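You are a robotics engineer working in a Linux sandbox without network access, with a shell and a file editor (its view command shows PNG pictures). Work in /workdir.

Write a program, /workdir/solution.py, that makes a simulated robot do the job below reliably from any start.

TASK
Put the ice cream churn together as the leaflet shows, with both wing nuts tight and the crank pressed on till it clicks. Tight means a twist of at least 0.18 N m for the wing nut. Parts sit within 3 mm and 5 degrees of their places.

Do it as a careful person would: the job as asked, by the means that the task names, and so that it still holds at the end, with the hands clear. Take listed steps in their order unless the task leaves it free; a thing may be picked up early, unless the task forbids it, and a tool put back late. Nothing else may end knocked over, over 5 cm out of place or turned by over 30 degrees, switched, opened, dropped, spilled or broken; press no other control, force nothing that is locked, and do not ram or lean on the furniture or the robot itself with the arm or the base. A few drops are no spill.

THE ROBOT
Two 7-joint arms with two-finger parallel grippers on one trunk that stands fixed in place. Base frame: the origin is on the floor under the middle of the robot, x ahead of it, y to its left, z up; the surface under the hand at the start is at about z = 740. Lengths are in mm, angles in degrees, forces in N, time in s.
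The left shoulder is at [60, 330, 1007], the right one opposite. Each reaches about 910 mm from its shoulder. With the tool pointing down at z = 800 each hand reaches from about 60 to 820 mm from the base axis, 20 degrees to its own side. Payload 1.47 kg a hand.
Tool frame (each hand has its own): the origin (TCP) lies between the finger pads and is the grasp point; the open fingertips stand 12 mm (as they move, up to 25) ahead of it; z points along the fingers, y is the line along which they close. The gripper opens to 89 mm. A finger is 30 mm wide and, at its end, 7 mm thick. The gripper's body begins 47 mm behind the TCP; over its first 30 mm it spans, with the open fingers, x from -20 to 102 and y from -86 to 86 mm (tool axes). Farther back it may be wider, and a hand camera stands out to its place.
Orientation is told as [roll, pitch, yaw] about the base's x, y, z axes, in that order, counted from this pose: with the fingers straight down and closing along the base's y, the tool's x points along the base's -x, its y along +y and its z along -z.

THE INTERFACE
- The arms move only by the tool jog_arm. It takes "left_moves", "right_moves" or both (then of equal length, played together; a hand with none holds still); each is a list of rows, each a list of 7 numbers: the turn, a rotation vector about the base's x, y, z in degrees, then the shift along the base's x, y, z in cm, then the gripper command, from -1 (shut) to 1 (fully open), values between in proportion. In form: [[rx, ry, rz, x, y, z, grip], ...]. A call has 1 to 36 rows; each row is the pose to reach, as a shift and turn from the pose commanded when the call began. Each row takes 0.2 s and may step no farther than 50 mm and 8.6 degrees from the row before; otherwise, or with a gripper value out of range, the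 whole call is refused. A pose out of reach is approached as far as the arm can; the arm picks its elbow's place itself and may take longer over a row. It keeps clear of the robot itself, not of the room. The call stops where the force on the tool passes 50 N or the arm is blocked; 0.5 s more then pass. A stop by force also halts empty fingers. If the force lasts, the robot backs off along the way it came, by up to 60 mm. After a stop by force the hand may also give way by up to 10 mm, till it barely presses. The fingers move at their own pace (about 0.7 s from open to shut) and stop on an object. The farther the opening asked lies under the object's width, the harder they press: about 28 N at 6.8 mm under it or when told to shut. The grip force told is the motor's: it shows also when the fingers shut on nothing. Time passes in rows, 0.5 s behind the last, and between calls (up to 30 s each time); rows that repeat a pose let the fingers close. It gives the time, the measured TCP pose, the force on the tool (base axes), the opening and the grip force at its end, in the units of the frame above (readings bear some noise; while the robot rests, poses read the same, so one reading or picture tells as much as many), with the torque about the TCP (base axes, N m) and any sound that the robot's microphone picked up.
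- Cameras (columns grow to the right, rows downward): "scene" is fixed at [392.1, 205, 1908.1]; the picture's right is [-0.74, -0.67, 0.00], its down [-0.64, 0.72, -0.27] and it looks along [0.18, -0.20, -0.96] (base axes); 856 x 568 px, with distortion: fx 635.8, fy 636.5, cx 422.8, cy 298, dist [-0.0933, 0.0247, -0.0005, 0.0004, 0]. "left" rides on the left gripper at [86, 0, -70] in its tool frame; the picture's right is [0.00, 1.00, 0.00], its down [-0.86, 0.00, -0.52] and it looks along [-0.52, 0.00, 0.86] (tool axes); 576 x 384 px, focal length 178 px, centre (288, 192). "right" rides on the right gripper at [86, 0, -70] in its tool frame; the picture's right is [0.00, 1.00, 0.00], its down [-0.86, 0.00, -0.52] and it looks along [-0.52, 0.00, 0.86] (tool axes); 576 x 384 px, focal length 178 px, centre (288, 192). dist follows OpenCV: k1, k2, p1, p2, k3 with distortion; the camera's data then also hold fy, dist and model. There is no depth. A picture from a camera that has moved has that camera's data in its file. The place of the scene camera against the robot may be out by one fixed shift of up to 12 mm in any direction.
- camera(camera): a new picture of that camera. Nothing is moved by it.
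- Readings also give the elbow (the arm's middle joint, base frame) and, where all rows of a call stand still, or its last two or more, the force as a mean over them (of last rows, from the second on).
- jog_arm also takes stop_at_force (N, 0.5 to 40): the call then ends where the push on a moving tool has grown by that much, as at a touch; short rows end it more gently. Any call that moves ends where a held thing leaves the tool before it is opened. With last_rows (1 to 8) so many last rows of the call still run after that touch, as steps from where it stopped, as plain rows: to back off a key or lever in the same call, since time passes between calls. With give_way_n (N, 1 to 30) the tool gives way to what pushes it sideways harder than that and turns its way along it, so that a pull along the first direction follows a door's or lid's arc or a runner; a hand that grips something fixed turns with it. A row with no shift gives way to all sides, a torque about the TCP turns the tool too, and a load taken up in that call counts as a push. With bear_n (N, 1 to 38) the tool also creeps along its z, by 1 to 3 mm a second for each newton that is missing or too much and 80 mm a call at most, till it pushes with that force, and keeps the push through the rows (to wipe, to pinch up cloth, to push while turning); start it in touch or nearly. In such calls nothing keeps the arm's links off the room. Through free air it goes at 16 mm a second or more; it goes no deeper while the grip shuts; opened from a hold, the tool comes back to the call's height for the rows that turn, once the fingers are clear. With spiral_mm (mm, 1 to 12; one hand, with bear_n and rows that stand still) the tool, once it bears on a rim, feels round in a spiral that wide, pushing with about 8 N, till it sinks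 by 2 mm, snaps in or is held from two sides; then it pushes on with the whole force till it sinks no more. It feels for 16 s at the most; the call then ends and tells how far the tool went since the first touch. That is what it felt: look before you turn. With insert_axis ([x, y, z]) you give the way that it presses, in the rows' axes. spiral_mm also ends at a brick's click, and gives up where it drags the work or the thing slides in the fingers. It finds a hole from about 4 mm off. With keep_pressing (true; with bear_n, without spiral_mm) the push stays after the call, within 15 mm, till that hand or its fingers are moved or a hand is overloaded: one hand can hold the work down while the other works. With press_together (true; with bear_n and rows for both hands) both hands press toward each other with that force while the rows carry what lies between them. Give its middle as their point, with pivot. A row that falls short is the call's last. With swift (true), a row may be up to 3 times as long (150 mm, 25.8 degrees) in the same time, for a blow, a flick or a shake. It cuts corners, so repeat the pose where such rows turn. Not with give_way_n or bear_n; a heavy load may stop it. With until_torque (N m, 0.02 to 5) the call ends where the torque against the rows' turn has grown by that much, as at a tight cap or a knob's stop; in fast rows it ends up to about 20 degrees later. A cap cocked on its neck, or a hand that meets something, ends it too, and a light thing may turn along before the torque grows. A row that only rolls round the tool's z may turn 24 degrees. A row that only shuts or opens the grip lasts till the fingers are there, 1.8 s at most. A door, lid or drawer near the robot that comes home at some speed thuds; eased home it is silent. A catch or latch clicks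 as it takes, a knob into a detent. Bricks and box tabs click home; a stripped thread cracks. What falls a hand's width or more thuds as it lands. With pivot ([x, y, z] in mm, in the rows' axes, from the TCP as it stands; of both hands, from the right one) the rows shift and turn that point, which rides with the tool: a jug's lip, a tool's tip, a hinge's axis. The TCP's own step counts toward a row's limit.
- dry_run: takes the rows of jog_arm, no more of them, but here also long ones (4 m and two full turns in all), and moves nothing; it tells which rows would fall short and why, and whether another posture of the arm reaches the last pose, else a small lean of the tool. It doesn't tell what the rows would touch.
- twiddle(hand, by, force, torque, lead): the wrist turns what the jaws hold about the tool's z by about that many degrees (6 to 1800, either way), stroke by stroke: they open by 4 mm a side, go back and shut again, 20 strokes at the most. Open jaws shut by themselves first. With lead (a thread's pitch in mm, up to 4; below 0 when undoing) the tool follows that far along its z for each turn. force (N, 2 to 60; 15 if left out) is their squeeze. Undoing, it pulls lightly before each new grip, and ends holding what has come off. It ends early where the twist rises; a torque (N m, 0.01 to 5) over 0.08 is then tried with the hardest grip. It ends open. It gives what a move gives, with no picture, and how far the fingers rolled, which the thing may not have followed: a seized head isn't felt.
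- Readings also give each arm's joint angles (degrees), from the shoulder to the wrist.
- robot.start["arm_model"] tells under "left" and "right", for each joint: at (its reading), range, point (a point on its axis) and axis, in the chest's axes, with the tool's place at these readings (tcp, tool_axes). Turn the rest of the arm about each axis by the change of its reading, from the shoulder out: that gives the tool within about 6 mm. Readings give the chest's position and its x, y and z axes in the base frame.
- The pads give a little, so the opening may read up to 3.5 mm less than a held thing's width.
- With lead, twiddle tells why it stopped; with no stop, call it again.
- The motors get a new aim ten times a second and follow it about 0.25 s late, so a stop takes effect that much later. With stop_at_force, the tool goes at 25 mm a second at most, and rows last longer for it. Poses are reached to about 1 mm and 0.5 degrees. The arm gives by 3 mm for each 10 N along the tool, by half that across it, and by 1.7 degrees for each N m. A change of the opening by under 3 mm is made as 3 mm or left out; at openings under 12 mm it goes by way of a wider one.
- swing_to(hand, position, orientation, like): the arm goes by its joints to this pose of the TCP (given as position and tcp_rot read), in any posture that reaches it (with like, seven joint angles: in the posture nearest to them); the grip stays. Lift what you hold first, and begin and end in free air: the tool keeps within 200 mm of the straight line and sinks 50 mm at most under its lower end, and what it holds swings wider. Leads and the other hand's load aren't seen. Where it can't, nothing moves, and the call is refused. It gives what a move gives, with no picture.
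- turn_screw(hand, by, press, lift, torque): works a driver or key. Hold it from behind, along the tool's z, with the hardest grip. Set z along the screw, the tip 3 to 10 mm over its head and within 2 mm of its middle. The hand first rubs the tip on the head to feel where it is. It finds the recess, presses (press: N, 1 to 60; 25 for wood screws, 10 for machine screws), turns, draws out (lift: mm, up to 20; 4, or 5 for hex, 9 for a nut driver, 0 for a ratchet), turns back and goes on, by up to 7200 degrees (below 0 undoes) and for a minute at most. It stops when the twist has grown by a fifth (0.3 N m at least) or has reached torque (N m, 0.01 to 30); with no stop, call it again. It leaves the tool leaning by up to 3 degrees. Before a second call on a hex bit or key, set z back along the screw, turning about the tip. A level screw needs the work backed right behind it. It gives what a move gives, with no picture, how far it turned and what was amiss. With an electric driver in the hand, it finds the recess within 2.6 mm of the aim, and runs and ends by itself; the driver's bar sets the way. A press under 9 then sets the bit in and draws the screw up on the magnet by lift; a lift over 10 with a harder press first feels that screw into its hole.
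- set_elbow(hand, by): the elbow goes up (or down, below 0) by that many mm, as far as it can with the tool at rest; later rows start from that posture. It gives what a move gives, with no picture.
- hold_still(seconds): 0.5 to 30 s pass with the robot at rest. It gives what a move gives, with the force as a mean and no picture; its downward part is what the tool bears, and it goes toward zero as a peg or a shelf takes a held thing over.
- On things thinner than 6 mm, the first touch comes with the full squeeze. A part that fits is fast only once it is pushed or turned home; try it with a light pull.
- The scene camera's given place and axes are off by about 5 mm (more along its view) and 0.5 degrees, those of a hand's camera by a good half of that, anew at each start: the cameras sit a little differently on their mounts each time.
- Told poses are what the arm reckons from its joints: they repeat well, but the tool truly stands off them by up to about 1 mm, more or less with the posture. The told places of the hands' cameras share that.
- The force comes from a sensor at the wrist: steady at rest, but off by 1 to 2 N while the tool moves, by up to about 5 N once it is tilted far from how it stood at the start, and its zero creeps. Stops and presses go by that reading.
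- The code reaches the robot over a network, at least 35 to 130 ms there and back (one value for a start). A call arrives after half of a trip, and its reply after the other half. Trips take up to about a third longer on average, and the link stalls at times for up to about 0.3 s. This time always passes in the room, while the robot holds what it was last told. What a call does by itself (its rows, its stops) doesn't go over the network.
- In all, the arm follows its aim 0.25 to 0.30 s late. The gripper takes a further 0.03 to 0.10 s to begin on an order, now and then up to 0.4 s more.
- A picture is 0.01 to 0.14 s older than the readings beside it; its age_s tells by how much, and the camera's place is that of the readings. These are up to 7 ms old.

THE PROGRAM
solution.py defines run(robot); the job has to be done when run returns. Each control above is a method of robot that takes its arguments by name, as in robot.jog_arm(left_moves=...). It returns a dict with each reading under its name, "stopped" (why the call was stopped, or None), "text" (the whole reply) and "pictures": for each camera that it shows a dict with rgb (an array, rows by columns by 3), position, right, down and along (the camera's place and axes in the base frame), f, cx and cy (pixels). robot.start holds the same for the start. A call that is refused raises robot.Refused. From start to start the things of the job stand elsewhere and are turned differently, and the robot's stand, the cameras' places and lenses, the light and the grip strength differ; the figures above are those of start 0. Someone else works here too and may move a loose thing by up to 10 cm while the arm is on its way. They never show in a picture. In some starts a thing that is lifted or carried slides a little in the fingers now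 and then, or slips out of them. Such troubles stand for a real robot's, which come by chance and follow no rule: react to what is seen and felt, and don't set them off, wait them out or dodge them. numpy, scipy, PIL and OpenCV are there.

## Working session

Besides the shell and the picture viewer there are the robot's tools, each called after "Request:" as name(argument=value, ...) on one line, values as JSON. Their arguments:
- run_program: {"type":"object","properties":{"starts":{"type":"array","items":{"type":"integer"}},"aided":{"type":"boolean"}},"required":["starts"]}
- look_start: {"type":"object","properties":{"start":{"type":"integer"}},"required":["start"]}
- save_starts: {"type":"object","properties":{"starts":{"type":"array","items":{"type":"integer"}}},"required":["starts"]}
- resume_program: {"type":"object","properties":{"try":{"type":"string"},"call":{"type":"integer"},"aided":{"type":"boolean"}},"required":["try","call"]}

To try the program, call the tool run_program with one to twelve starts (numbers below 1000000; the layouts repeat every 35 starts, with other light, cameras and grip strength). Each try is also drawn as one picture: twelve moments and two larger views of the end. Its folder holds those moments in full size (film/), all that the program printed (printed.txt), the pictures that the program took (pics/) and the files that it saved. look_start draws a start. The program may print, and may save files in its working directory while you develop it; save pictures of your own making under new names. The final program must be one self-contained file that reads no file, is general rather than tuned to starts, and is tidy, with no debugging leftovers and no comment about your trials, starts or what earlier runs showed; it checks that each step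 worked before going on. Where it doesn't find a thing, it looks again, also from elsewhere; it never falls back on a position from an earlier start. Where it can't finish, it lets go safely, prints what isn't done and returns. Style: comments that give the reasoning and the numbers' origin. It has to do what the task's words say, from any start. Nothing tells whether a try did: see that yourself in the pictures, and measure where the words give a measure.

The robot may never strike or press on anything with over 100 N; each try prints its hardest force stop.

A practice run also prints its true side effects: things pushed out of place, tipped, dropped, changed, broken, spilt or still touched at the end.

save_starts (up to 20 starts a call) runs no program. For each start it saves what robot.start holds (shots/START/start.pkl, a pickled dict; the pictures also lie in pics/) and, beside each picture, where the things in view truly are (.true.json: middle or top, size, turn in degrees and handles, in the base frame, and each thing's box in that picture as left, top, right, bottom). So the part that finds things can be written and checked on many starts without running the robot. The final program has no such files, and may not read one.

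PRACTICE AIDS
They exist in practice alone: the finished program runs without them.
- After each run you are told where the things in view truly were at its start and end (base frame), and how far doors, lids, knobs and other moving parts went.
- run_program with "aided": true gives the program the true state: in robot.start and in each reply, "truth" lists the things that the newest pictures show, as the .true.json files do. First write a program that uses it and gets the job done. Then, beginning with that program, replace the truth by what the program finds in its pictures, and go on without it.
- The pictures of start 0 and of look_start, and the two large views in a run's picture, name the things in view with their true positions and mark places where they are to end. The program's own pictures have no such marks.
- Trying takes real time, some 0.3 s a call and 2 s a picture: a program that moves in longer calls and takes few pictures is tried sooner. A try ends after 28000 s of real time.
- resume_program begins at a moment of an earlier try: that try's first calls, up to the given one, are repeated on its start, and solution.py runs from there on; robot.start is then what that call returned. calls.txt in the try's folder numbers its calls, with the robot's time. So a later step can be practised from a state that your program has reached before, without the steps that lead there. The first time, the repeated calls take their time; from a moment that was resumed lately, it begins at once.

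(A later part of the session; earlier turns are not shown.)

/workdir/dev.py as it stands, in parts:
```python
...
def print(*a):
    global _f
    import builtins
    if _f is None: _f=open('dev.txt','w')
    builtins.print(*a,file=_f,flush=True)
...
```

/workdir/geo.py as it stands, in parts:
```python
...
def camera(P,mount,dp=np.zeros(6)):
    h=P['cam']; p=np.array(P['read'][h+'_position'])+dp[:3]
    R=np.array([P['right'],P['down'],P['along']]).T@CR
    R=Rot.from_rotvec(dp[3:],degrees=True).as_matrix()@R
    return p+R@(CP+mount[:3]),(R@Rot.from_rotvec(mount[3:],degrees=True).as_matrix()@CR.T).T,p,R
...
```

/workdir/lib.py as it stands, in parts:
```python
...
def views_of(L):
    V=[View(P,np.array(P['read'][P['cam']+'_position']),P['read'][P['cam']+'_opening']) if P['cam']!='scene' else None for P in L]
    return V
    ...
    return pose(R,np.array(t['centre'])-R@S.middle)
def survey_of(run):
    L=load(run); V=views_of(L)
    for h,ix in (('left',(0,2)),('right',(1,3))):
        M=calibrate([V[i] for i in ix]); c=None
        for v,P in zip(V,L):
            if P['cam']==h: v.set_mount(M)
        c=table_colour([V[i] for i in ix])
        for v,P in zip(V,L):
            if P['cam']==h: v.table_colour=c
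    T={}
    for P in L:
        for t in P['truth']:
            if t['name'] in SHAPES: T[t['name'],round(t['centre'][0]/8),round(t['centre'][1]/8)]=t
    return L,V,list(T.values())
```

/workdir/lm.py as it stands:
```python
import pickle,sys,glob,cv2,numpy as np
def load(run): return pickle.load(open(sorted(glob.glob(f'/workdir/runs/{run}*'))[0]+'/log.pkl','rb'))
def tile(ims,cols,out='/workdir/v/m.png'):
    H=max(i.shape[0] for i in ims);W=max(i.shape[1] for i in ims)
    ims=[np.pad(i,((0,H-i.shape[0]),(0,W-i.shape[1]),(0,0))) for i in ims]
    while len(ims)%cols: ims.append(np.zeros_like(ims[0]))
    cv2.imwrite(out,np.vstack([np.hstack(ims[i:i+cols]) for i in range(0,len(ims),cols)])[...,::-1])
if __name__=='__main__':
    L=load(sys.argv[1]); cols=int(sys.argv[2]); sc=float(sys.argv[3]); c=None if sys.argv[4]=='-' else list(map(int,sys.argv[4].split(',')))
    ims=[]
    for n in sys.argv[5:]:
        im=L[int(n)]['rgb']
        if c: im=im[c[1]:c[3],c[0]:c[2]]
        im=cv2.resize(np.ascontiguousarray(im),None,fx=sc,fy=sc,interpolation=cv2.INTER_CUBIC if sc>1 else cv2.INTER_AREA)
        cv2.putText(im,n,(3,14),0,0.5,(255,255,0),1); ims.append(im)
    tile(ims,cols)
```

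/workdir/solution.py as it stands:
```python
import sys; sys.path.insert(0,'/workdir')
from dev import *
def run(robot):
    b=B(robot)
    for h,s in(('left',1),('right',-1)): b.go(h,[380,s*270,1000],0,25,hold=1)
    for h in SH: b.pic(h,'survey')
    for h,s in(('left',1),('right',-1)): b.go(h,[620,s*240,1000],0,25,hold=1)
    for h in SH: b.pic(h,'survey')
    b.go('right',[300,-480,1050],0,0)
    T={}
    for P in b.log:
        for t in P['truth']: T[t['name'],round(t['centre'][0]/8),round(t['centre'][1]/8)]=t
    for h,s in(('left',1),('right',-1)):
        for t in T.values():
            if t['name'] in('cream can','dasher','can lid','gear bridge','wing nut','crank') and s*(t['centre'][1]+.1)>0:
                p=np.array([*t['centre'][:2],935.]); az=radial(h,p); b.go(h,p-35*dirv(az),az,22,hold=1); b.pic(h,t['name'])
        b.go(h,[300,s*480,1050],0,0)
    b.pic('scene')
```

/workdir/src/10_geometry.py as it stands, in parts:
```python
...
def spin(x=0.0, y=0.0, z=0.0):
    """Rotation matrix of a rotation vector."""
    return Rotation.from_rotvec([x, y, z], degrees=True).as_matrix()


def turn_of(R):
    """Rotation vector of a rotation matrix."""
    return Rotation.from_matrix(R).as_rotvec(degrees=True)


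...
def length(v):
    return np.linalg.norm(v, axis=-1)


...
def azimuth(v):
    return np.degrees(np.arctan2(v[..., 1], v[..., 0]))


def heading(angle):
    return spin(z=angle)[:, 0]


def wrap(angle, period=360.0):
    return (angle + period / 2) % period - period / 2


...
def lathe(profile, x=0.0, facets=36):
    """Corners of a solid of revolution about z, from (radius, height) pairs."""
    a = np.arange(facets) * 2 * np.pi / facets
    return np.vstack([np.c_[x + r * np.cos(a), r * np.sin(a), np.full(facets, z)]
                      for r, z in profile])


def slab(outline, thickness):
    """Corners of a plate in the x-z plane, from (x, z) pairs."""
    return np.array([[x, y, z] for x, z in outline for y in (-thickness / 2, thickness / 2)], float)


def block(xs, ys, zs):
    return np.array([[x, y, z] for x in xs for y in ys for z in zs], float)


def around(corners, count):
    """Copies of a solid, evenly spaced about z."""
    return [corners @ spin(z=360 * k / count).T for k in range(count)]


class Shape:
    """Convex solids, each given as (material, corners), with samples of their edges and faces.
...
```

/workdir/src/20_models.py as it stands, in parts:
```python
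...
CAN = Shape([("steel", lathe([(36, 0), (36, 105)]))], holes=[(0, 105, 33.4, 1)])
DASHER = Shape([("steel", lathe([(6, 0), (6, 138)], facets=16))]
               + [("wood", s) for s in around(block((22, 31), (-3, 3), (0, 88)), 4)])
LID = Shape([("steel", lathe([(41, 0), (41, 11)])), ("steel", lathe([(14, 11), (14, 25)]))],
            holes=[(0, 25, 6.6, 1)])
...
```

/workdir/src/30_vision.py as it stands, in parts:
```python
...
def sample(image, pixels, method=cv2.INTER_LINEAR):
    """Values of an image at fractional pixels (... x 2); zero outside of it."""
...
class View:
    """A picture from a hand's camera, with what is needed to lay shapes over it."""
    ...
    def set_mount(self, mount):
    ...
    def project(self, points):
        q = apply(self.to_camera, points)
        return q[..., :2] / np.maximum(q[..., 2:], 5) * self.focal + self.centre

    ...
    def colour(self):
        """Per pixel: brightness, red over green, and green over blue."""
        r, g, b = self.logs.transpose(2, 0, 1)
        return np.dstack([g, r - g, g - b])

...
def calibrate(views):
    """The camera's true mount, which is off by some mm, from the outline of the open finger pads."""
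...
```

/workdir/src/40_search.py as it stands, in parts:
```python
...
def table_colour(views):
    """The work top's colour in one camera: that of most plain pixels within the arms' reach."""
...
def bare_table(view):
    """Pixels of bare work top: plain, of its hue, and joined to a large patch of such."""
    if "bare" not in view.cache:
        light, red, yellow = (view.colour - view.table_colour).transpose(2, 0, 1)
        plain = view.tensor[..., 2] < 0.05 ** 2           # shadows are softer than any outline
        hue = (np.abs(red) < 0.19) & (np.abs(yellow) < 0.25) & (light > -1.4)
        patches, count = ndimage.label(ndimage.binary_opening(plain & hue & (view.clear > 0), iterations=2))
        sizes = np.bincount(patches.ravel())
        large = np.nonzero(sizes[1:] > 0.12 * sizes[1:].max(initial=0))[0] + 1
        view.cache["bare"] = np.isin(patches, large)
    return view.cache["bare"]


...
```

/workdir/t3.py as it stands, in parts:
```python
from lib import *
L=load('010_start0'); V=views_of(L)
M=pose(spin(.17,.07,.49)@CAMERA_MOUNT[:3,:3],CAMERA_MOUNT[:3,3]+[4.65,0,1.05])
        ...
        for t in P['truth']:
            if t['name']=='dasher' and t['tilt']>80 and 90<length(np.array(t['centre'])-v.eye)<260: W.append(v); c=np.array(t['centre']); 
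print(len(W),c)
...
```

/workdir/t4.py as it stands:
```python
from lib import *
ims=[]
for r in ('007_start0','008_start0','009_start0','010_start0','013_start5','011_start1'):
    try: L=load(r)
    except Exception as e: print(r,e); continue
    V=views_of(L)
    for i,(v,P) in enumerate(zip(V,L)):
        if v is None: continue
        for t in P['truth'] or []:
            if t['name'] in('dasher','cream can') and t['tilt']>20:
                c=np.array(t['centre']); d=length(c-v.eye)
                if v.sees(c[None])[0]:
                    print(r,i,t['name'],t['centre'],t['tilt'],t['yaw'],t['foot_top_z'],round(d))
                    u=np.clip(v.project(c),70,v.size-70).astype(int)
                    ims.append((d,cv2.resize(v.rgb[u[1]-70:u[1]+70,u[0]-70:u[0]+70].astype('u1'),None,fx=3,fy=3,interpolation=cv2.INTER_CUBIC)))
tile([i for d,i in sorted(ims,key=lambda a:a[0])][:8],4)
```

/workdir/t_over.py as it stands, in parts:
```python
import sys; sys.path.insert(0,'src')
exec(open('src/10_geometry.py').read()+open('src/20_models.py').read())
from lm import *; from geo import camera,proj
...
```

View /workdir/v/m.png

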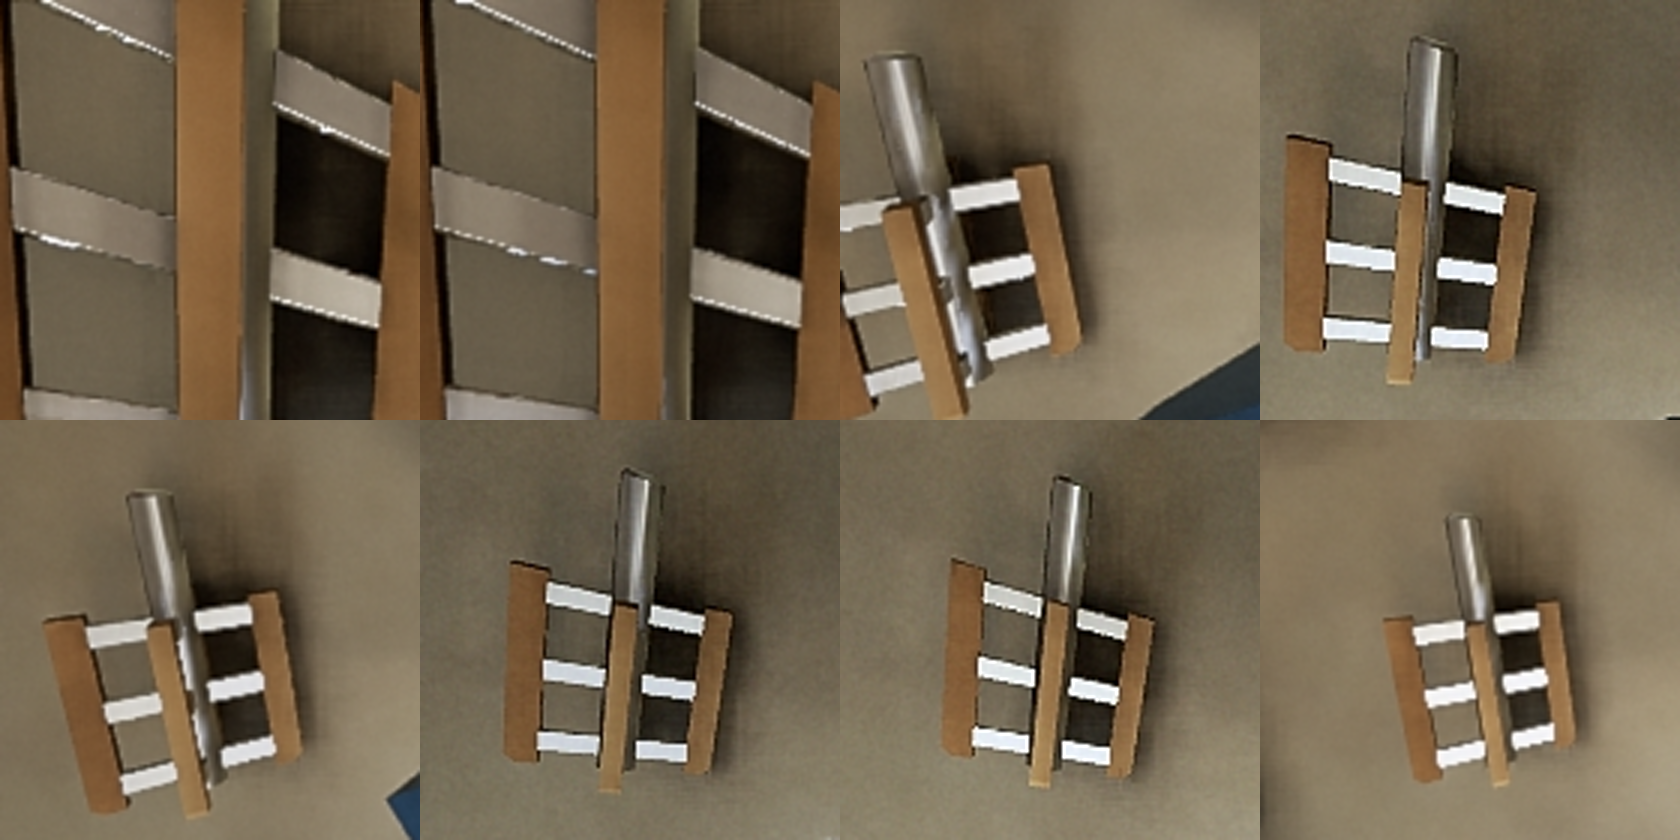

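```bash
cd /workdir; python3 t4.py | awk '$NF<260'
```

```text
007_start0 11 dasher [722.0, 298.0, 764.0] 90 67.0 [720.0, 808.0] 171
007_start0 12 dasher [722.0, 298.0, 764.0] 90 67.0 [720.0, 808.0] 171
```

```bash
cd /workdir; sed -i "s/L=load('010_start0')/L=load('007_start0')/; s/90<length(np.array(t\['centre'\])-v.eye)<260/90<length(np.array(t['centre'])-v.eye)<430/" t3.py; python3 - <<'E'
from lib import *
L=load('007_start0'); V=views_of(L)
for i in (8,9,10,11,13,14,15,18,19,20): print(i,L[i]['cam'],L[i]['tag'],V[i].eye,V[i].project(np.array([722,298,764.])),[t['centre'] for t in L[i]['truth'] if t['name']=='dasher'])
E
python3 t3.py
```

```text
8 left dasher over [ 709.36  -19.15 1089.86] [127.59 208.09] [[722.0, 298.0, 764.0]]
9 left dasher in [709.47 -19.61 955.45] [ 25.35 241.62] [[722.0, 298.0, 764.0]]
10 left dasher done [ 708.7   -20.13 1035.17] [ 98.87 218.37] [[722.0, 298.0, 764.0]]
11 left lid pre [635.67 199.82 874.61] [76.58 26.33] [[722.0, 298.0, 764.0]]
13 left lid over [ 709.59  -18.73 1031.08] [ 94.33 217.6 ] [[722.0, 298.0, 764.0]]
14 left lid on [709.93 -19.59 983.29] [ 54.69 231.49] [[722.0, 298.0, 764.0]]
15 left lid done [ 708.49  -19.45 1045.95] [104.04 214.78] [[722.0, 298.0, 764.0]]
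18 right bridge over [ 720.31    0.17 1017.45] [ 67.94 138.21] [[722.0, 298.0, 764.0]]
19 right bridge on [720.44   0.18 999.59] [ 52.05 139.3 ] [[722.0, 298.0, 764.0]]
20 right bridge done [ 690.11   -0.78 1038.8 ] [ 79.65 115.82] [[722.0, 298.0, 764.0]]
7 [722. 298. 764.]
[22.  31.   6.   1.  89.  11.  79.5  9.5  1.   6.3  4. ] -0.5926435448517892 [721.55 298.69 764.02]
[22.   31.    6.    0.33 88.33 11.   79.5   9.5   1.    6.1   4.  ] -0.6371505808235965 [721.87 298.29 764.23]
[22.   31.    6.    0.33 88.33 11.   79.5   9.5   1.    6.1   4.  ] -0.6371886800349502 [721.94 298.38 764.15]
[22.   31.    6.    0.33 88.33 11.   79.5   9.5   1.    6.22  4.  ] -0.6374175508022297 [721.95 298.39 764.15]
```

View /workdir/v/m.png

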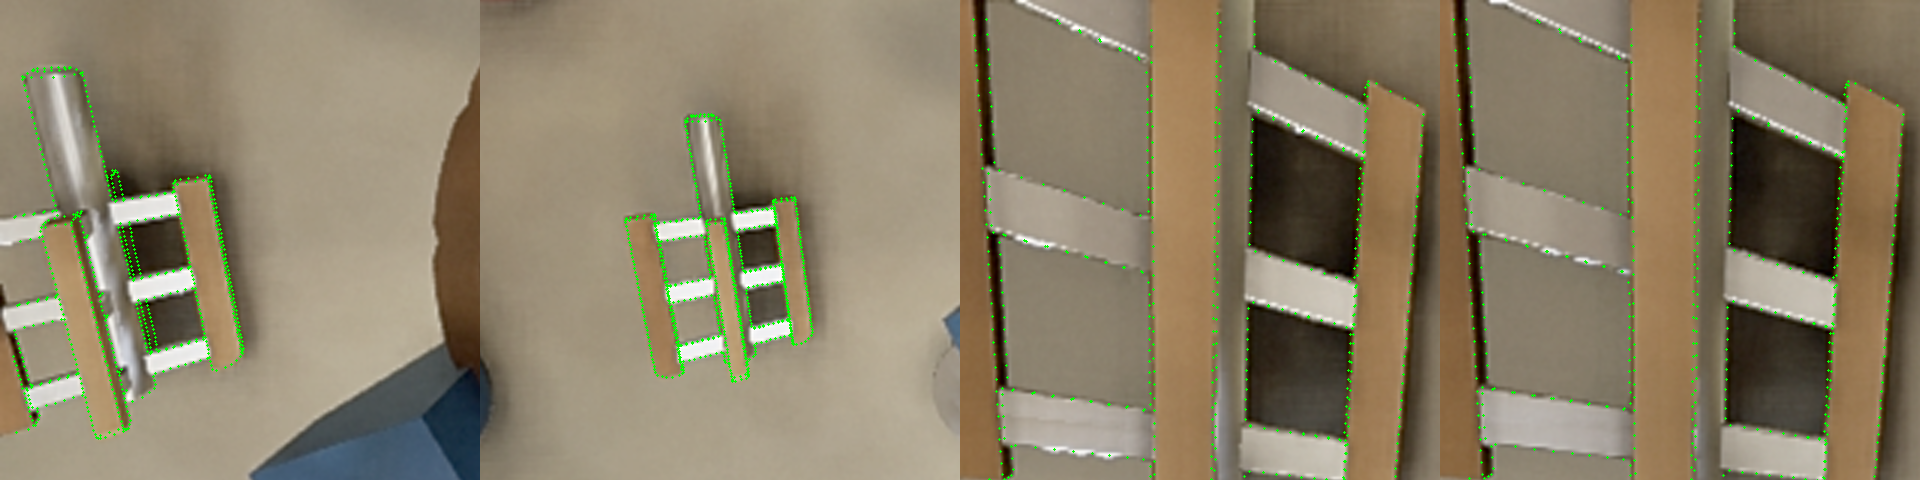

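```bash
cd /workdir; python3 - <<'E'
import re
s=open('src/20_models.py').read()
old=s[s.index('DASHER = Shape'):s.index('LID = Shape')]
new='''BLADE = slab([(22, 0), (27, 0), (31, 4), (31, 88), (22, 88)], 6)
DASHER = Shape([("steel", lathe([(6, 0), (6, 136), (4.5, 138)], facets=16))]
               + [("wood", s) for s in around(BLADE, 4)]
               + [("steel", block((-22, 22), (-1, 1), (z - 4.7, z + 4.7)) @ spin(z=turn))
                  for z in (11, 45.3, 79.5) for turn in (0, 90)])
'''
open('src/20_models.py','w').write(s.replace(old,new))
E
cat > src/50_arm.py <<'E'


# ---------------------------------------------------------------- the arms

class Setback(Exception):
    """A step did not go as planned: look again and plan anew."""


def attitude(az, tilt, roll=0.0):
    """The tool's turn: its camera faces az, and tilt swings the fingers from straight down that way."""
    angles = np.stack(np.broadcast_arrays(az, roll, -tilt), -1)
    return Rotation.from_euler("ZXY", angles, degrees=True).as_matrix() * (1, -1, -1)


def angles_of(T):
    az, roll, nod = Rotation.from_matrix(T[:3, :3] * (1, -1, -1)).as_euler("ZXY", degrees=True)
    return np.array([az, -nod, roll])


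class Arm:
    """One arm: its readings, the pose last commanded, and moves along straight lines."""

    def __init__(self, robot, side):
        self.robot, self.side = robot, side
        self.sign = 1 if side == "left" else -1
        self.shoulder = np.add(robot.start["chest position"], (60, 330 * self.sign, 0))
        self.home = pose(attitude(0, 0), (300, 480 * self.sign, 1050))      # clear of the other arm
        self.home_joints = None
        self.reply = robot.start
        self.aim = self.pose
        self.grip = 1.0
        self.mount, self.table_colour = CAMERA_MOUNT, None
        # The last joint tells which way round the wrist is wound.
        self.wound = self.outward(self.aim[:3, 3]) + self.sign * self.reading("joint angles")[6]

    def reading(self, name):
        return np.array(self.reply[f"{self.side}_{name}"])

    @property
    def pose(self):
        turn = Rotation.from_euler("xyz", self.reading("tcp_rot"), degrees=True).as_matrix()
        return pose(turn * (-1, 1, -1), self.reading("position"))

    def outward(self, place):
        return azimuth(place - self.shoulder)

    def way(self, start, goal, wound=None):
        """Poses from start to goal, a row apart. The wrist never winds past facing its shoulder."""
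        def unwound(T, near):
            angles = angles_of(T)
            near = self.outward(T[:3, 3]) if near is None else near
            return angles + (near + wrap(angles[0] - near) - angles[0], 0, 0)

        a, b = unwound(start, wound), unwound(goal, None)
        # A row may step 50 mm and 8.6 degrees.
        count = int(max(length(goal[:3, 3] - start[:3, 3]) / 35, np.abs(b - a).sum() / 8)) + 1
        return [pose(attitude(*(a + (b - a) * k)), start[:3, 3] * (1 - k) + goal[:3, 3] * k)
                for k in np.arange(1, count + 1) / count]

    def rows(self, poses):
        return {f"{self.side}_moves": [[*turn_of(T[:3, :3] @ self.aim[:3, :3].T).tolist(),
                                        *((T[:3, 3] - self.aim[:3, 3]) / 10).tolist(), self.grip]
                                       for T in poses]}

    def jog(self, poses, **options):
        """Play the poses; True if the call was stopped on the way."""
        self.reply = self.robot.jog_arm(**self.rows(poses), **options)
        stopped = self.reply["stopped"]
        arrived = not stopped and length(poses[-1][:3, 3] - self.pose[:3, 3]) < 3
        for T in poses if arrived else poses[:len(poses) // 2] + [self.pose]:
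            self.wound += wrap(angles_of(T)[0] - self.wound)
        self.aim = poses[-1] if arrived else self.pose
        if stopped and "left the tool" in stopped:
            raise Setback("it slipped out of the fingers")
        return bool(stopped)

    def go(self, goal):
        """Move through free air."""
        for _ in range(2):
            poses = self.way(self.aim, goal, self.wound)
            poses.append(goal)                            # the arm follows a row late
            for k in range(0, len(poses), 22):            # under half a turn in each call
                if self.jog(poses[k:k + 22]):
                    raise Setback("the arm met something")
            if length(goal[:3, 3] - self.pose[:3, 3]) < 3:
                return
        raise Setback("the arm fell short")

    def feel(self, goal, force):
        """Move slowly until the push has grown by force; True if it touched."""
        return self.jog(self.way(self.aim, goal, self.wound), stop_at_force=force)

    def open(self, width):
        """Set the fingers' opening; 0 squeezes whatever lies between them."""
        self.grip = float(np.clip(width / 44.45 - 1, -1, 1))
        self.jog([self.aim])
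        return float(self.reading("opening"))

    def picture(self):
        picture = self.robot.camera(camera=self.side)["pictures"][self.side]
        view = View(picture, self.pose[:3, 3], float(self.reading("opening")))
        view.set_mount(self.mount)
        view.table_colour = self.table_colour
        return view
E
cat > devtail.py <<'E'


# ======== DEV ONLY ========
import pickle as _pk, builtins as _bi, warnings as _w, time as _tm
_w.simplefilter('ignore'); np.set_printoptions(precision=1, suppress=True, linewidth=200)
_F = open('dev.txt', 'w'); _LOG = []
def note(*a): _bi.print(*a, file=_F, flush=True)
def _f(v, n=1): return ' '.join(f'{x:.{n}f}' for x in np.ravel(v))
class _Spy:
    def __init__(s, r): s.r = r; s.start = r.start; s.last = r.start; s.n = 0; s.truth = r.start.get('truth')
    def __getattr__(s, name):
        f = getattr(s.r, name)
        def call(**k):
            L = f(**k); s.n += 1
            if name == 'camera':
                P = dict(L['pictures'][k['camera']]); P['cam'] = k['camera']; P['tag'] = ''; P['truth'] = s.truth = L.get('truth'); P['call'] = s.n
                P['read'] = {a: b for a, b in s.last.items() if a not in ('pictures', 'text', 'arm_model', 'truth')}
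                _LOG.append(P); note(f'#{s.n} pic', len(_LOG) - 1, k['camera'], '' if len(_LOG) > 1 else list(L))
            elif name == 'dry_run':
                note(f'#{s.n} dry', {a: str(b)[:200] for a, b in L.items() if a not in ('text', 'pictures', 'truth', 'stopped')})
            else:
                s.last = L; h = k.get('hand') or ('left' if 'left_moves' in k else 'right')
                R = Rotation.from_euler('xyz', L[h + '_tcp_rot'], degrees=True).as_matrix() * (-1, 1, -1)
                ex = {a[:200]: str(b)[:200] for a, b in L.items() if not a.startswith(('stopped', 'left_', 'right_', 'chest', 'left joints', 'right joints')) and a not in ('t', 'text', 'pictures', 'truth', 'arm_model')}
                op = {a: b for a, b in k.items() if not a.endswith('_moves') and a != 'hand'}
                note(f"#{s.n} {L['t']:.0f} {h[0]} {'' if name == 'jog_arm' else name}{len(k.get(h + '_moves', []))} {op or ''}|p {_f(L[h + '_position'])}|a {_f(angles_of(R))}|F {_f(L[h + '_wrist_force'])}|M {_f(L[h + '_moment'], 2)}|o {L[h + '_opening']}|J {_f(L[h + '_joint angles'], 0)}|",
                     (L['stopped'] or '')[:200].replace('the force on the tool changed by as much as was asked', 'FORCE').split('the commanded pose now')[0], ex or '')
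            return L
        return call
def _save():
    for P in _LOG:
        if not isinstance(P['rgb'], bytes): P['rgb'] = cv2.imencode('.png', np.ascontiguousarray(P['rgb']))[1].tobytes()
    _pk.dump(_LOG, open('log.pkl', 'wb'))
E
cat > build.sh <<'E'
#!/bin/bash
# build.sh [tail files...] : solution.py = src + tails
cd /workdir; cat src/[0-9]*.py "$@" > solution.py; python3 -c "import ast;ast.parse(open('solution.py').read())" && wc -l solution.py
E
chmod +x build.sh
cat > x_survey.py <<'E'
def run(robot):
    robot=_Spy(robot)
    try:
        arms=[Arm(robot,s) for s in ('left','right')]
        for a in arms: a.go(a.home)
        for a in arms:
            for x,y in ((330,280),(520,110),(690,270)):
                a.go(pose(attitude(0,20),(x,y*a.sign,1000))); a.picture()
            a.go(a.home)
        T={}
        for P in _LOG:
            for t in P['truth']: T[t['name'],round(t['centre'][0]/8),round(t['centre'][1]/8)]=t
        for a in arms:
            for t in T.values():
                if t['name'] in('cream can','dasher','can lid','gear bridge','wing nut','crank') and a.sign*(t['centre'][1]+.1)>0:
                    p=np.array([*t['centre'][:2],935.]); az=a.outward(p); a.go(pose(attitude(az,22),p-35*heading(az))); a.picture(); _LOG[-1]['tag']=t['name']
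            a.go(a.home)
    finally: _save()
E
python3 - <<'E'
s=open('/workdir/lm.py').read()
s=s.replace("def load(run): return pickle.load(open(sorted(glob.glob(f'/workdir/runs/{run}*'))[0]+'/log.pkl','rb'))",
"""def load(run):
    L=pickle.load(open(sorted(glob.glob(f'/workdir/runs/{run}*'))[0]+'/log.pkl','rb'))
    for P in L:
        if isinstance(P['rgb'],bytes): P['rgb']=cv2.imdecode(np.frombuffer(P['rgb'],'u1'),1)
    return L""")
open('/workdir/lm.py','w').write(s)
E
./build.sh devtail.py x_survey.py; df -h /workdir | tail -1
```

```text
793 solution.py
/dev/vda        252G  2.1G   80G   3% /
```

Request:
run_program(starts=[41,43,45,46,47,48,49,50,51,52,53,54], aided=true)

```text
start 41: the program ran to its end; ended at 57 s after 34 calls; force stops 0; side effects: none; picture: runs/020_start41/film.png
truly, at the start (base frame, mm): cream can middle [590.0, 273.0, 792.0], turned -12.0 degrees; dasher middle [666.0, 421.0, 809.0], turned 15.0 degrees; can lid middle [354.0, 297.0, 752.0], turned 178.0 degrees; gear bridge middle [522.0, -246.0, 761.0], turned 57.0 degrees; wing nut middle [749.0, -111.0, 747.0], turned 10.0 degrees; wing nut middle [395.0, 29.0, 747.0], turned 147.0 degrees; crank middle [752.0, -195.0, 752.0], turned 128.0 degrees; ice cream pail middle [605.0, 100.0, 816.0], turned -90.0 degrees; toffee tin middle [665.0, -460.0, 790.0], turned -118.0 degrees
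truly, at the end (base frame, mm): cream can middle [590.0, 273.0, 792.0], turned -12.0 degrees; dasher middle [666.0, 421.0, 809.0], turned 15.0 degrees; can lid middle [354.0, 297.0, 752.0], turned 178.0 degrees; gear bridge middle [522.0, -246.0, 761.0], turned 57.0 degrees; wing nut middle [749.0, -111.0, 747.0], turned 10.0 degrees; wing nut middle [395.0, 29.0, 747.0], turned 147.0 degrees; crank middle [752.0, -195.0, 752.0], turned 128.0 degrees; toffee tin middle [665.0, -460.0, 790.0], turned -118.0 degrees

start 43: the program ran to its end; ended at 58 s after 34 calls; force stops 0; side effects: none; picture: runs/020_start43/film.png
truly, at the start (base frame, mm): cream can middle [506.0, 183.0, 792.0], turned -167.0 degrees; dasher middle [608.0, 34.0, 809.0], turned 94.0 degrees; can lid middle [487.0, 2.0, 752.0], turned 177.0 degrees; gear bridge middle [750.0, -405.0, 761.0], turned 96.0 degrees; wing nut middle [521.0, -222.0, 747.0], turned 48.0 degrees; wing nut middle [460.0, -78.0, 747.0], turned -44.0 degrees; crank middle [421.0, -175.0, 752.0], turned 118.0 degrees; ice cream pail middle [655.0, -150.0, 816.0], turned -90.0 degrees
truly, at the end (base frame, mm): cream can middle [506.0, 183.0, 792.0], turned -167.0 degrees; dasher middle [608.0, 34.0, 809.0], turned 94.0 degrees; can lid middle [487.0, 2.0, 752.0], turned 177.0 degrees; gear bridge middle [750.0, -405.0, 761.0], turned 96.0 degrees; wing nut middle [521.0, -222.0, 747.0], turned 48.0 degrees; wing nut middle [460.0, -78.0, 747.0], turned -44.0 degrees; crank middle [421.0, -175.0, 752.0], turned 118.0 degrees

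start 45: the program ran to its end; ended at 61 s after 34 calls; force stops 0; side effects: none; picture: runs/020_start45/film.png
truly, at the start (base frame, mm): cream can middle [440.0, 123.0, 792.0], turned -173.0 degrees; dasher middle [552.0, 420.0, 809.0], turned -143.0 degrees; can lid middle [712.0, 280.0, 752.0], turned -109.0 degrees; gear bridge middle [631.0, -195.0, 761.0], turned -97.0 degrees; wing nut middle [723.0, -80.0, 747.0], turned -12.0 degrees; wing nut middle [457.0, -8.0, 747.0], turned -113.0 degrees; crank middle [332.0, -75.0, 752.0], turned -52.0 degrees; ice cream pail middle [605.0, 100.0, 816.0], turned -90.0 degrees
truly, at the end (base frame, mm): cream can middle [440.0, 123.0, 792.0], turned -173.0 degrees; dasher middle [552.0, 420.0, 809.0], turned -143.0 degrees; can lid middle [712.0, 280.0, 752.0], turned -109.0 degrees; gear bridge middle [631.0, -195.0, 761.0], turned -97.0 degrees; wing nut middle [723.0, -80.0, 747.0], turned -12.0 degrees; wing nut middle [457.0, -8.0, 747.0], turned -113.0 degrees; crank middle [332.0, -75.0, 752.0], turned -52.0 degrees; toffee tin middle [665.0, -460.0, 790.0], turned -118.0 degrees

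start 46: the program ran to its end; ended at 61 s after 34 calls; force stops 0; side effects: none; picture: runs/020_start46/film.png
truly, at the start (base frame, mm): cream can middle [380.0, 23.0, 792.0], turned 168.0 degrees; dasher middle [752.0, 106.0, 809.0], turned 147.0 degrees; can lid middle [610.0, 188.0, 752.0], turned -23.0 degrees; gear bridge middle [690.0, -399.0, 761.0], turned 108.0 degrees; wing nut middle [410.0, -155.0, 747.0], turned -78.0 degrees; wing nut middle [543.0, -277.0, 747.0], turned 105.0 degrees; crank middle [738.0, -128.0, 752.0], turned -107.0 degrees; ice cream pail middle [605.0, -100.0, 816.0], turned -90.0 degrees; wafer tin middle [665.0, 460.0, 800.0], turned -62.0 degrees
truly, at the end (base frame, mm): cream can middle [380.0, 23.0, 792.0], turned 168.0 degrees; dasher middle [752.0, 106.0, 809.0], turned 147.0 degrees; can lid middle [610.0, 188.0, 752.0], turned -23.0 degrees; gear bridge middle [690.0, -399.0, 761.0], turned 108.0 degrees; wing nut middle [410.0, -155.0, 747.0], turned -78.0 degrees; wing nut middle [543.0, -277.0, 747.0], turned 105.0 degrees; crank middle [738.0, -128.0, 752.0], turned -107.0 degrees; wafer tin middle [665.0, 460.0, 800.0], turned -62.0 degrees

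start 47: the program ran to its end; ended at 58 s after 34 calls; force stops 0; side effects: none; picture: runs/020_start47/film.png
truly, at the start (base frame, mm): cream can middle [750.0, 197.0, 792.0], turned -100.0 degrees; dasher middle [594.0, 419.0, 809.0], turned 156.0 degrees; can lid middle [593.0, 189.0, 752.0], turned 72.0 degrees; gear bridge middle [778.0, -304.0, 761.0], turned -3.0 degrees; wing nut middle [499.0, 23.0, 747.0], turned -85.0 degrees; wing nut middle [573.0, -93.0, 747.0], turned -166.0 degrees; crank middle [547.0, -222.0, 752.0], turned -141.0 degrees; ice cream pail middle [705.0, 0.0, 816.0], turned -90.0 degrees
truly, at the end (base frame, mm): cream can middle [750.0, 197.0, 792.0], turned -100.0 degrees; dasher middle [594.0, 419.0, 809.0], turned 156.0 degrees; can lid middle [593.0, 189.0, 752.0], turned 72.0 degrees; gear bridge middle [778.0, -304.0, 761.0], turned -3.0 degrees; wing nut middle [499.0, 23.0, 747.0], turned -85.0 degrees; wing nut middle [573.0, -93.0, 747.0], turned -166.0 degrees; crank middle [547.0, -222.0, 752.0], turned -141.0 degrees

start 48: the program ran to its end; ended at 59 s after 34 calls; force stops 0; side effects: none; picture: runs/020_start48/film.png
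truly, at the start (base frame, mm): cream can middle [728.0, 194.0, 792.0], turned 52.0 degrees; dasher middle [723.0, 345.0, 809.0], turned 113.0 degrees; can lid middle [442.0, 190.0, 752.0], turned -130.0 degrees; gear bridge middle [463.0, -207.0, 761.0], turned 116.0 degrees; wing nut middle [479.0, 48.0, 747.0], turned 108.0 degrees; wing nut middle [785.0, -158.0, 747.0], turned 49.0 degrees; crank middle [641.0, -372.0, 752.0], turned 90.0 degrees; ice cream pail middle [655.0, 0.0, 816.0], turned -90.0 degrees
truly, at the end (base frame, mm): cream can middle [728.0, 194.0, 792.0], turned 52.0 degrees; dasher middle [723.0, 345.0, 809.0], turned 113.0 degrees; can lid middle [442.0, 190.0, 752.0], turned -130.0 degrees; gear bridge middle [463.0, -207.0, 761.0], turned 116.0 degrees; wing nut middle [479.0, 48.0, 747.0], turned 108.0 degrees; wing nut middle [785.0, -158.0, 747.0], turned 49.0 degrees; crank middle [641.0, -372.0, 752.0], turned 90.0 degrees

start 49: the program ran to its end; ended at 58 s after 34 calls; force stops 0; side effects: none; picture: runs/020_start49/film.png
truly, at the start (base frame, mm): cream can middle [676.0, 237.0, 792.0], turned 93.0 degrees; dasher middle [547.0, 302.0, 809.0], turned -25.0 degrees; can lid middle [445.0, -27.0, 752.0], turned -70.0 degrees; gear bridge middle [741.0, -232.0, 761.0], turned -86.0 degrees; wing nut middle [561.0, -306.0, 747.0], turned 89.0 degrees; wing nut middle [494.0, -125.0, 747.0], turned 137.0 degrees; crank middle [607.0, -220.0, 752.0], turned 137.0 degrees; ice cream pail middle [605.0, 50.0, 816.0], turned -90.0 degrees
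truly, at the end (base frame, mm): cream can middle [676.0, 237.0, 792.0], turned 93.0 degrees; dasher middle [547.0, 302.0, 809.0], turned -25.0 degrees; can lid middle [445.0, -27.0, 752.0], turned -70.0 degrees; gear bridge middle [741.0, -232.0, 761.0], turned -86.0 degrees; wing nut middle [561.0, -306.0, 747.0], turned 89.0 degrees; wing nut middle [494.0, -125.0, 747.0], turned 137.0 degrees; crank middle [607.0, -220.0, 752.0], turned 137.0 degrees; toffee tin middle [665.0, -510.0, 790.0], turned -118.0 degrees

start 50: the program ran to its end; ended at 56 s after 34 calls; force stops 0; side effects: none; picture: runs/020_start50/film.png
truly, at the start (base frame, mm): cream can middle [679.0, 406.0, 792.0], turned 171.0 degrees; dasher middle [624.0, 314.0, 809.0], turned -10.0 degrees; can lid middle [567.0, -167.0, 752.0], turned 125.0 degrees; gear bridge middle [733.0, -207.0, 761.0], turned 99.0 degrees; wing nut middle [530.0, 21.0, 747.0], turned 100.0 degrees; wing nut middle [538.0, -348.0, 747.0], turned -54.0 degrees; crank middle [792.0, 74.0, 752.0], turned 83.0 degrees; ice cream pail middle [655.0, 50.0, 816.0], turned -90.0 degrees
truly, at the end (base frame, mm): cream can middle [679.0, 406.0, 792.0], turned 171.0 degrees; dasher middle [624.0, 314.0, 809.0], turned -10.0 degrees; can lid middle [567.0, -167.0, 752.0], turned 125.0 degrees; gear bridge middle [733.0, -207.0, 761.0], turned 99.0 degrees; wing nut middle [538.0, -348.0, 747.0], turned -54.0 degrees; crank middle [792.0, 74.0, 752.0], turned 83.0 degrees

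start 51: the program ran to its end; ended at 58 s after 34 calls; force stops 0; side effects: none; picture: runs/020_start51/film.png
truly, at the start (base frame, mm): cream can middle [456.0, 164.0, 792.0], turned 50.0 degrees; dasher middle [796.0, 250.0, 809.0], turned -81.0 degrees; can lid middle [481.0, 36.0, 752.0], turned 57.0 degrees; gear bridge middle [777.0, -188.0, 761.0], turned -86.0 degrees; wing nut middle [529.0, -83.0, 747.0], turned 0.0 degrees; wing nut middle [619.0, -105.0, 747.0], turned 82.0 degrees; crank middle [563.0, -215.0, 752.0], turned -178.0 degrees; ice cream pail middle [655.0, 100.0, 816.0], turned -90.0 degrees
truly, at the end (base frame, mm): cream can middle [456.0, 164.0, 792.0], turned 50.0 degrees; dasher middle [796.0, 250.0, 809.0], turned -81.0 degrees; can lid middle [481.0, 36.0, 752.0], turned 57.0 degrees; gear bridge middle [777.0, -188.0, 761.0], turned -86.0 degrees; wing nut middle [529.0, -83.0, 747.0], turned 0.0 degrees; wing nut middle [619.0, -105.0, 747.0], turned 82.0 degrees; crank middle [563.0, -215.0, 752.0], turned -178.0 degrees

start 52: the program ran to its end; ended at 60 s after 34 calls; force stops 0; side effects: none; picture: runs/020_start52/film.png
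truly, at the start (base frame, mm): cream can middle [760.0, 210.0, 792.0], turned 133.0 degrees; dasher middle [715.0, 321.0, 809.0], turned 164.0 degrees; can lid middle [492.0, 163.0, 752.0], turned -149.0 degrees; gear bridge middle [631.0, -273.0, 761.0], turned -120.0 degrees; wing nut middle [383.0, -251.0, 747.0], turned -139.0 degrees; wing nut middle [487.0, -124.0, 747.0], turned -40.0 degrees; crank middle [802.0, -168.0, 752.0], turned 75.0 degrees; ice cream pail middle [655.0, 0.0, 816.0], turned -90.0 degrees
truly, at the end (base frame, mm): cream can middle [760.0, 210.0, 792.0], turned 133.0 degrees; dasher middle [715.0, 321.0, 809.0], turned 164.0 degrees; can lid middle [492.0, 163.0, 752.0], turned -149.0 degrees; gear bridge middle [631.0, -273.0, 761.0], turned -120.0 degrees; wing nut middle [383.0, -251.0, 747.0], turned -139.0 degrees; wing nut middle [487.0, -124.0, 747.0], turned -40.0 degrees; crank middle [802.0, -168.0, 752.0], turned 75.0 degrees

start 53: the program ran to its end; ended at 59 s after 34 calls; force stops 0; side effects: none; picture: runs/020_start53/film.png
truly, at the start (base frame, mm): cream can middle [751.0, 217.0, 792.0], turned 76.0 degrees; dasher middle [659.0, 394.0, 809.0], turned -179.0 degrees; can lid middle [374.0, 137.0, 752.0], turned 53.0 degrees; gear bridge middle [740.0, -260.0, 761.0], turned -97.0 degrees; wing nut middle [612.0, -306.0, 747.0], turned -150.0 degrees; wing nut middle [542.0, -67.0, 747.0], turned 80.0 degrees; crank middle [465.0, -153.0, 752.0], turned 82.0 degrees; ice cream pail middle [655.0, 0.0, 816.0], turned -90.0 degrees
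truly, at the end (base frame, mm): cream can middle [751.0, 217.0, 792.0], turned 76.0 degrees; dasher middle [659.0, 394.0, 809.0], turned -179.0 degrees; can lid middle [374.0, 137.0, 752.0], turned 53.0 degrees; gear bridge middle [740.0, -260.0, 761.0], turned -97.0 degrees; wing nut middle [612.0, -306.0, 747.0], turned -150.0 degrees; wing nut middle [542.0, -67.0, 747.0], turned 80.0 degrees; crank middle [465.0, -153.0, 752.0], turned 82.0 degrees

start 54: the program ran to its end; ended at 61 s after 34 calls; force stops 0; side effects: none; picture: runs/020_start54/film.png
truly, at the start (base frame, mm): cream can middle [629.0, 301.0, 792.0], turned 26.0 degrees; dasher middle [500.0, -11.0, 809.0], turned -73.0 degrees; can lid middle [573.0, 168.0, 752.0], turned -168.0 degrees; gear bridge middle [702.0, -347.0, 761.0], turned -87.0 degrees; wing nut middle [500.0, -424.0, 747.0], turned -96.0 degrees; wing nut middle [447.0, -153.0, 747.0], turned 78.0 degrees; crank middle [597.0, -247.0, 752.0], turned -115.0 degrees; ice cream pail middle [655.0, -50.0, 816.0], turned -90.0 degrees
truly, at the end (base frame, mm): cream can middle [629.0, 301.0, 792.0], turned 26.0 degrees; dasher middle [500.0, -11.0, 809.0], turned -73.0 degrees; can lid middle [573.0, 168.0, 752.0], turned -168.0 degrees; gear bridge middle [702.0, -347.0, 761.0], turned -87.0 degrees; wing nut middle [500.0, -424.0, 747.0], turned -96.0 degrees; wing nut middle [447.0, -153.0, 747.0], turned 78.0 degrees; crank middle [597.0, -247.0, 752.0], turned -115.0 degrees
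```

```bash
cd /workdir
head -24 runs/020_start41/dev.txt | cut -c1-260; python3 - <<'E'
from lib import *
ims=[]
for s in (41,43,45,46,47,48,49,50,51,52,53,54):
    L=load(f'020_start{s}'); ims.append(L[1 if s%2 else 5]['rgb'])
tile([cv2.resize(i,None,fx=.8,fy=.8,interpolation=cv2.INTER_AREA) for i in ims],4)
E
```

```text
#1 5 l 22 |p 305.0 468.2 1051.4|a -7.8 0.0 -0.1|F -0.2 0.3 0.3|M -0.04 -0.03 0.00|o 88.8|J -15 -40 -10 137 -7 83 -30|  
#2 6 l 2 |p 300.0 480.2 1050.2|a 0.0 -0.3 -0.1|F 0.2 -0.1 0.0|M 0.00 0.03 -0.01|o 88.8|J -17 -39 -10 137 -7 83 -24|  
#3 11 r 22 |p 305.6 -466.3 1049.4|a 7.7 -0.2 -0.1|F 0.0 0.0 -0.1|M 0.00 0.01 0.01|o 88.8|J 13 -46 -28 136 -20 87 -14|  
#4 12 r 2 |p 300.1 -479.7 1049.5|a -0.1 -0.2 -0.1|F 0.2 -0.2 0.1|M 0.04 0.03 0.00|o 88.8|J 10 -46 -28 136 -20 87 -9|  
#5 14 l 7 |p 329.4 280.6 999.9|a 0.0 20.1 0.1|F 0.0 0.2 0.1|M -0.03 0.01 0.01|o 88.8|J -4 -63 14 162 12 61 0|  
#6 pic 0 left ['stopped', 'text', 'taken', 'truth', 'pictures']
#7 17 l 9 |p 520.3 110.3 1000.0|a -0.1 20.1 0.1|F 0.5 0.0 -0.2|M -0.01 0.06 0.01|o 88.8|J -20 -8 47 124 -4 44 30|  
#8 pic 1 left 
#9 19 l 8 |p 689.8 270.5 1000.0|a 0.1 20.0 0.0|F 0.4 0.3 0.2|M -0.05 0.06 -0.01|o 88.8|J -28 20 39 97 -20 48 19|  
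#10 pic 2 left 
#11 22 l 14 |p 299.3 480.2 1049.4|a 0.3 0.1 0.0|F 0.2 0.2 0.0|M -0.04 0.03 0.00|o 88.8|J -46 -40 10 137 6 82 -39|  
#12 24 r 7 |p 329.6 -280.1 999.6|a -0.2 19.7 0.0|F 0.1 -0.4 -0.3|M 0.06 -0.01 0.03|o 88.8|J 17 -61 -2 162 -8 60 18|  
#13 pic 3 right 
#14 27 r 9 |p 520.0 -109.6 999.6|a -0.2 19.6 0.0|F -0.1 -0.3 -0.2|M 0.06 -0.04 0.03|o 88.8|J 17 -5 12 123 -12 45 36|  
#15 pic 4 right 
#16 29 r 8 |p 690.1 -270.1 999.6|a -0.0 19.7 0.0|F -0.1 0.0 -0.2|M -0.01 -0.02 0.01|o 88.8|J 4 17 2 97 -4 47 8|  
#17 pic 5 right 
#18 33 r 14 |p 300.1 -479.9 1049.9|a 0.2 0.1 -0.1|F 0.0 0.1 -0.2|M -0.01 0.00 0.00|o 88.8|J -10 -41 -15 137 -10 83 -21|  
#19 35 l 11 |p 555.4 276.0 935.0|a -6.3 22.0 0.0|F 0.5 0.5 0.2|M -0.08 0.07 -0.02|o 88.8|J -39 -7 45 136 10 27 -8|  
#20 pic 6 left 
#21 37 l 6 |p 631.5 416.4 934.8|a 8.5 21.9 0.0|F 0.1 -0.1 0.3|M -0.01 0.03 0.00|o 88.8|J -47 12 40 119 -14 31 10|  
#22 pic 7 left 
#23 40 l 11 |p 319.1 301.0 934.4|a -6.3 22.1 0.0|F 0.2 0.2 0.0|M -0.04 0.02 -0.02|o 88.8|J -17 -72 25 174 34 57 -24|  
#24 pic 8 left 
```

View /workdir/v/m.png

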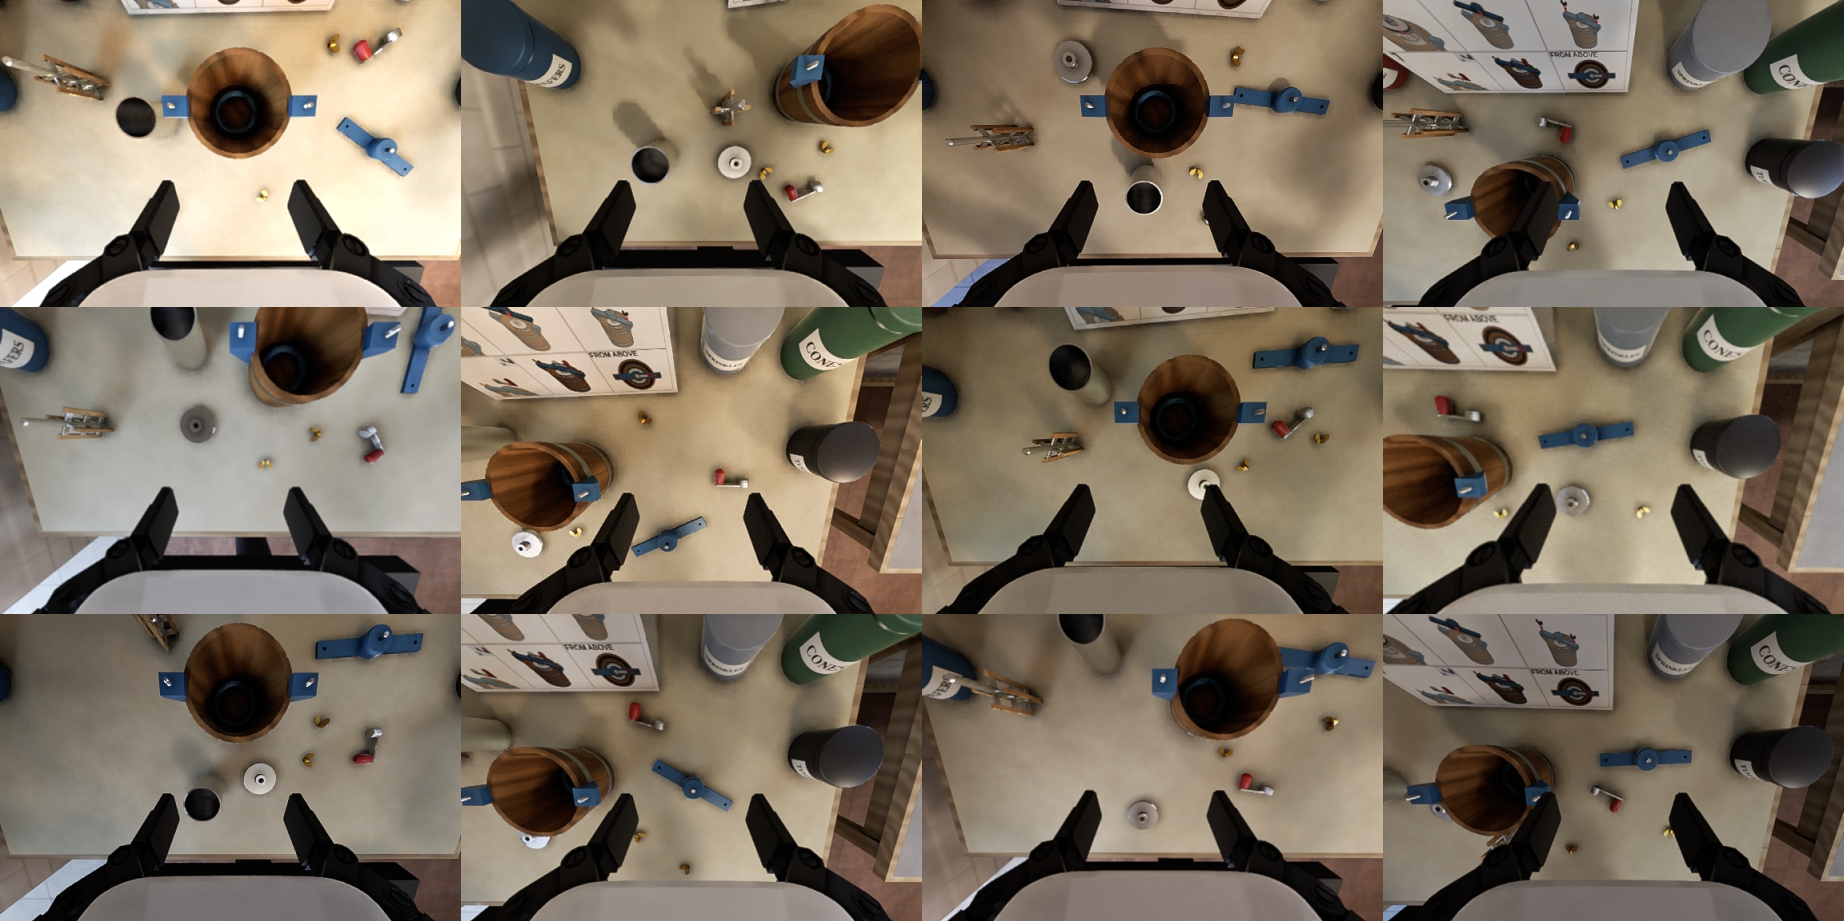

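```bash
cd /workdir; python3 - <<'E'
s=open('lib.py').read()
s=s[:s.index('def survey_of')]+'''def survey_of(run,n=3):
    L=load(run); V=views_of(L)
    for h in ('left','right'):
        ix=[i for i,P in enumerate(L) if P['cam']==h][:n]
        M=calibrate([V[i] for i in ix])
        for v,P in zip(V,L):
            if P['cam']==h: v.set_mount(M)
        c=table_colour([V[i] for i in ix])
        for v,P in zip(V,L):
            if P['cam']==h: v.table_colour=c; v.side=h
    T=[]
    for P in L:
        for t in P['truth'] or []:
            if not any(t['name']==u['name'] and length(np.subtract(t['centre'],u['centre']))<10 for u in T): T.append(t)
    return L,V,T
S020=(41,43,45,46,47,48,49,50,51,52,53,54)
'''
open('lib.py','w').write(s)
s=open('src/40_search.py').read()
s=s.replace('''        hue = (np.abs(red)''','''        tint = cv2.GaussianBlur(view.colour[..., 1:], (0, 0), 1.2)
        plain &= sum(cv2.Sobel(tint, -1, *d, scale=1 / 8) ** 2 for d in ((1, 0), (0, 1))).sum(2) < 0.016 ** 2
        hue = (np.abs(red)''')
open('src/40_search.py','w').write(s)
E
cat > t5.py <<'E'
from lib import *
ims=[];maps=[]
for s in S020:
    L,V,T=survey_of(f'020_start{s}')
    v=V[2 if s%2 else 5]; im=v.rgb.astype('u1').copy(); b=bare_table(v); im[b]=im[b]*.6+np.array([0,90,0]); ims.append(cv2.resize(im,None,fx=.7,fy=.7,interpolation=cv2.INTER_AREA))
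    X,Y=np.mgrid[1100:150:-4,800:-800:-4]; G=np.dstack([X,Y,X*0+TABLE])
    n=sum(sample(bare_table(v).astype('f4'),v.project(G))>.5 for v in V[:6])
    im=np.array([[0,0,0],[200,60,60],[160,160,160],[255,255,255]],'u1')[np.minimum(n,3)]
    for t in T:
        if 'tin' in t['name'] or 'crock' in t['name']: cv2.circle(im,(int((800-t['centre'][1])/4),int((1100-t['centre'][0])/4)),14,(0,255,0),1)
    maps.append(im)
tile(ims+maps,4)
E
time python3 t5.py
```

```text
real	0m8.690s
user	0m8.242s
sys	0m0.428s
```

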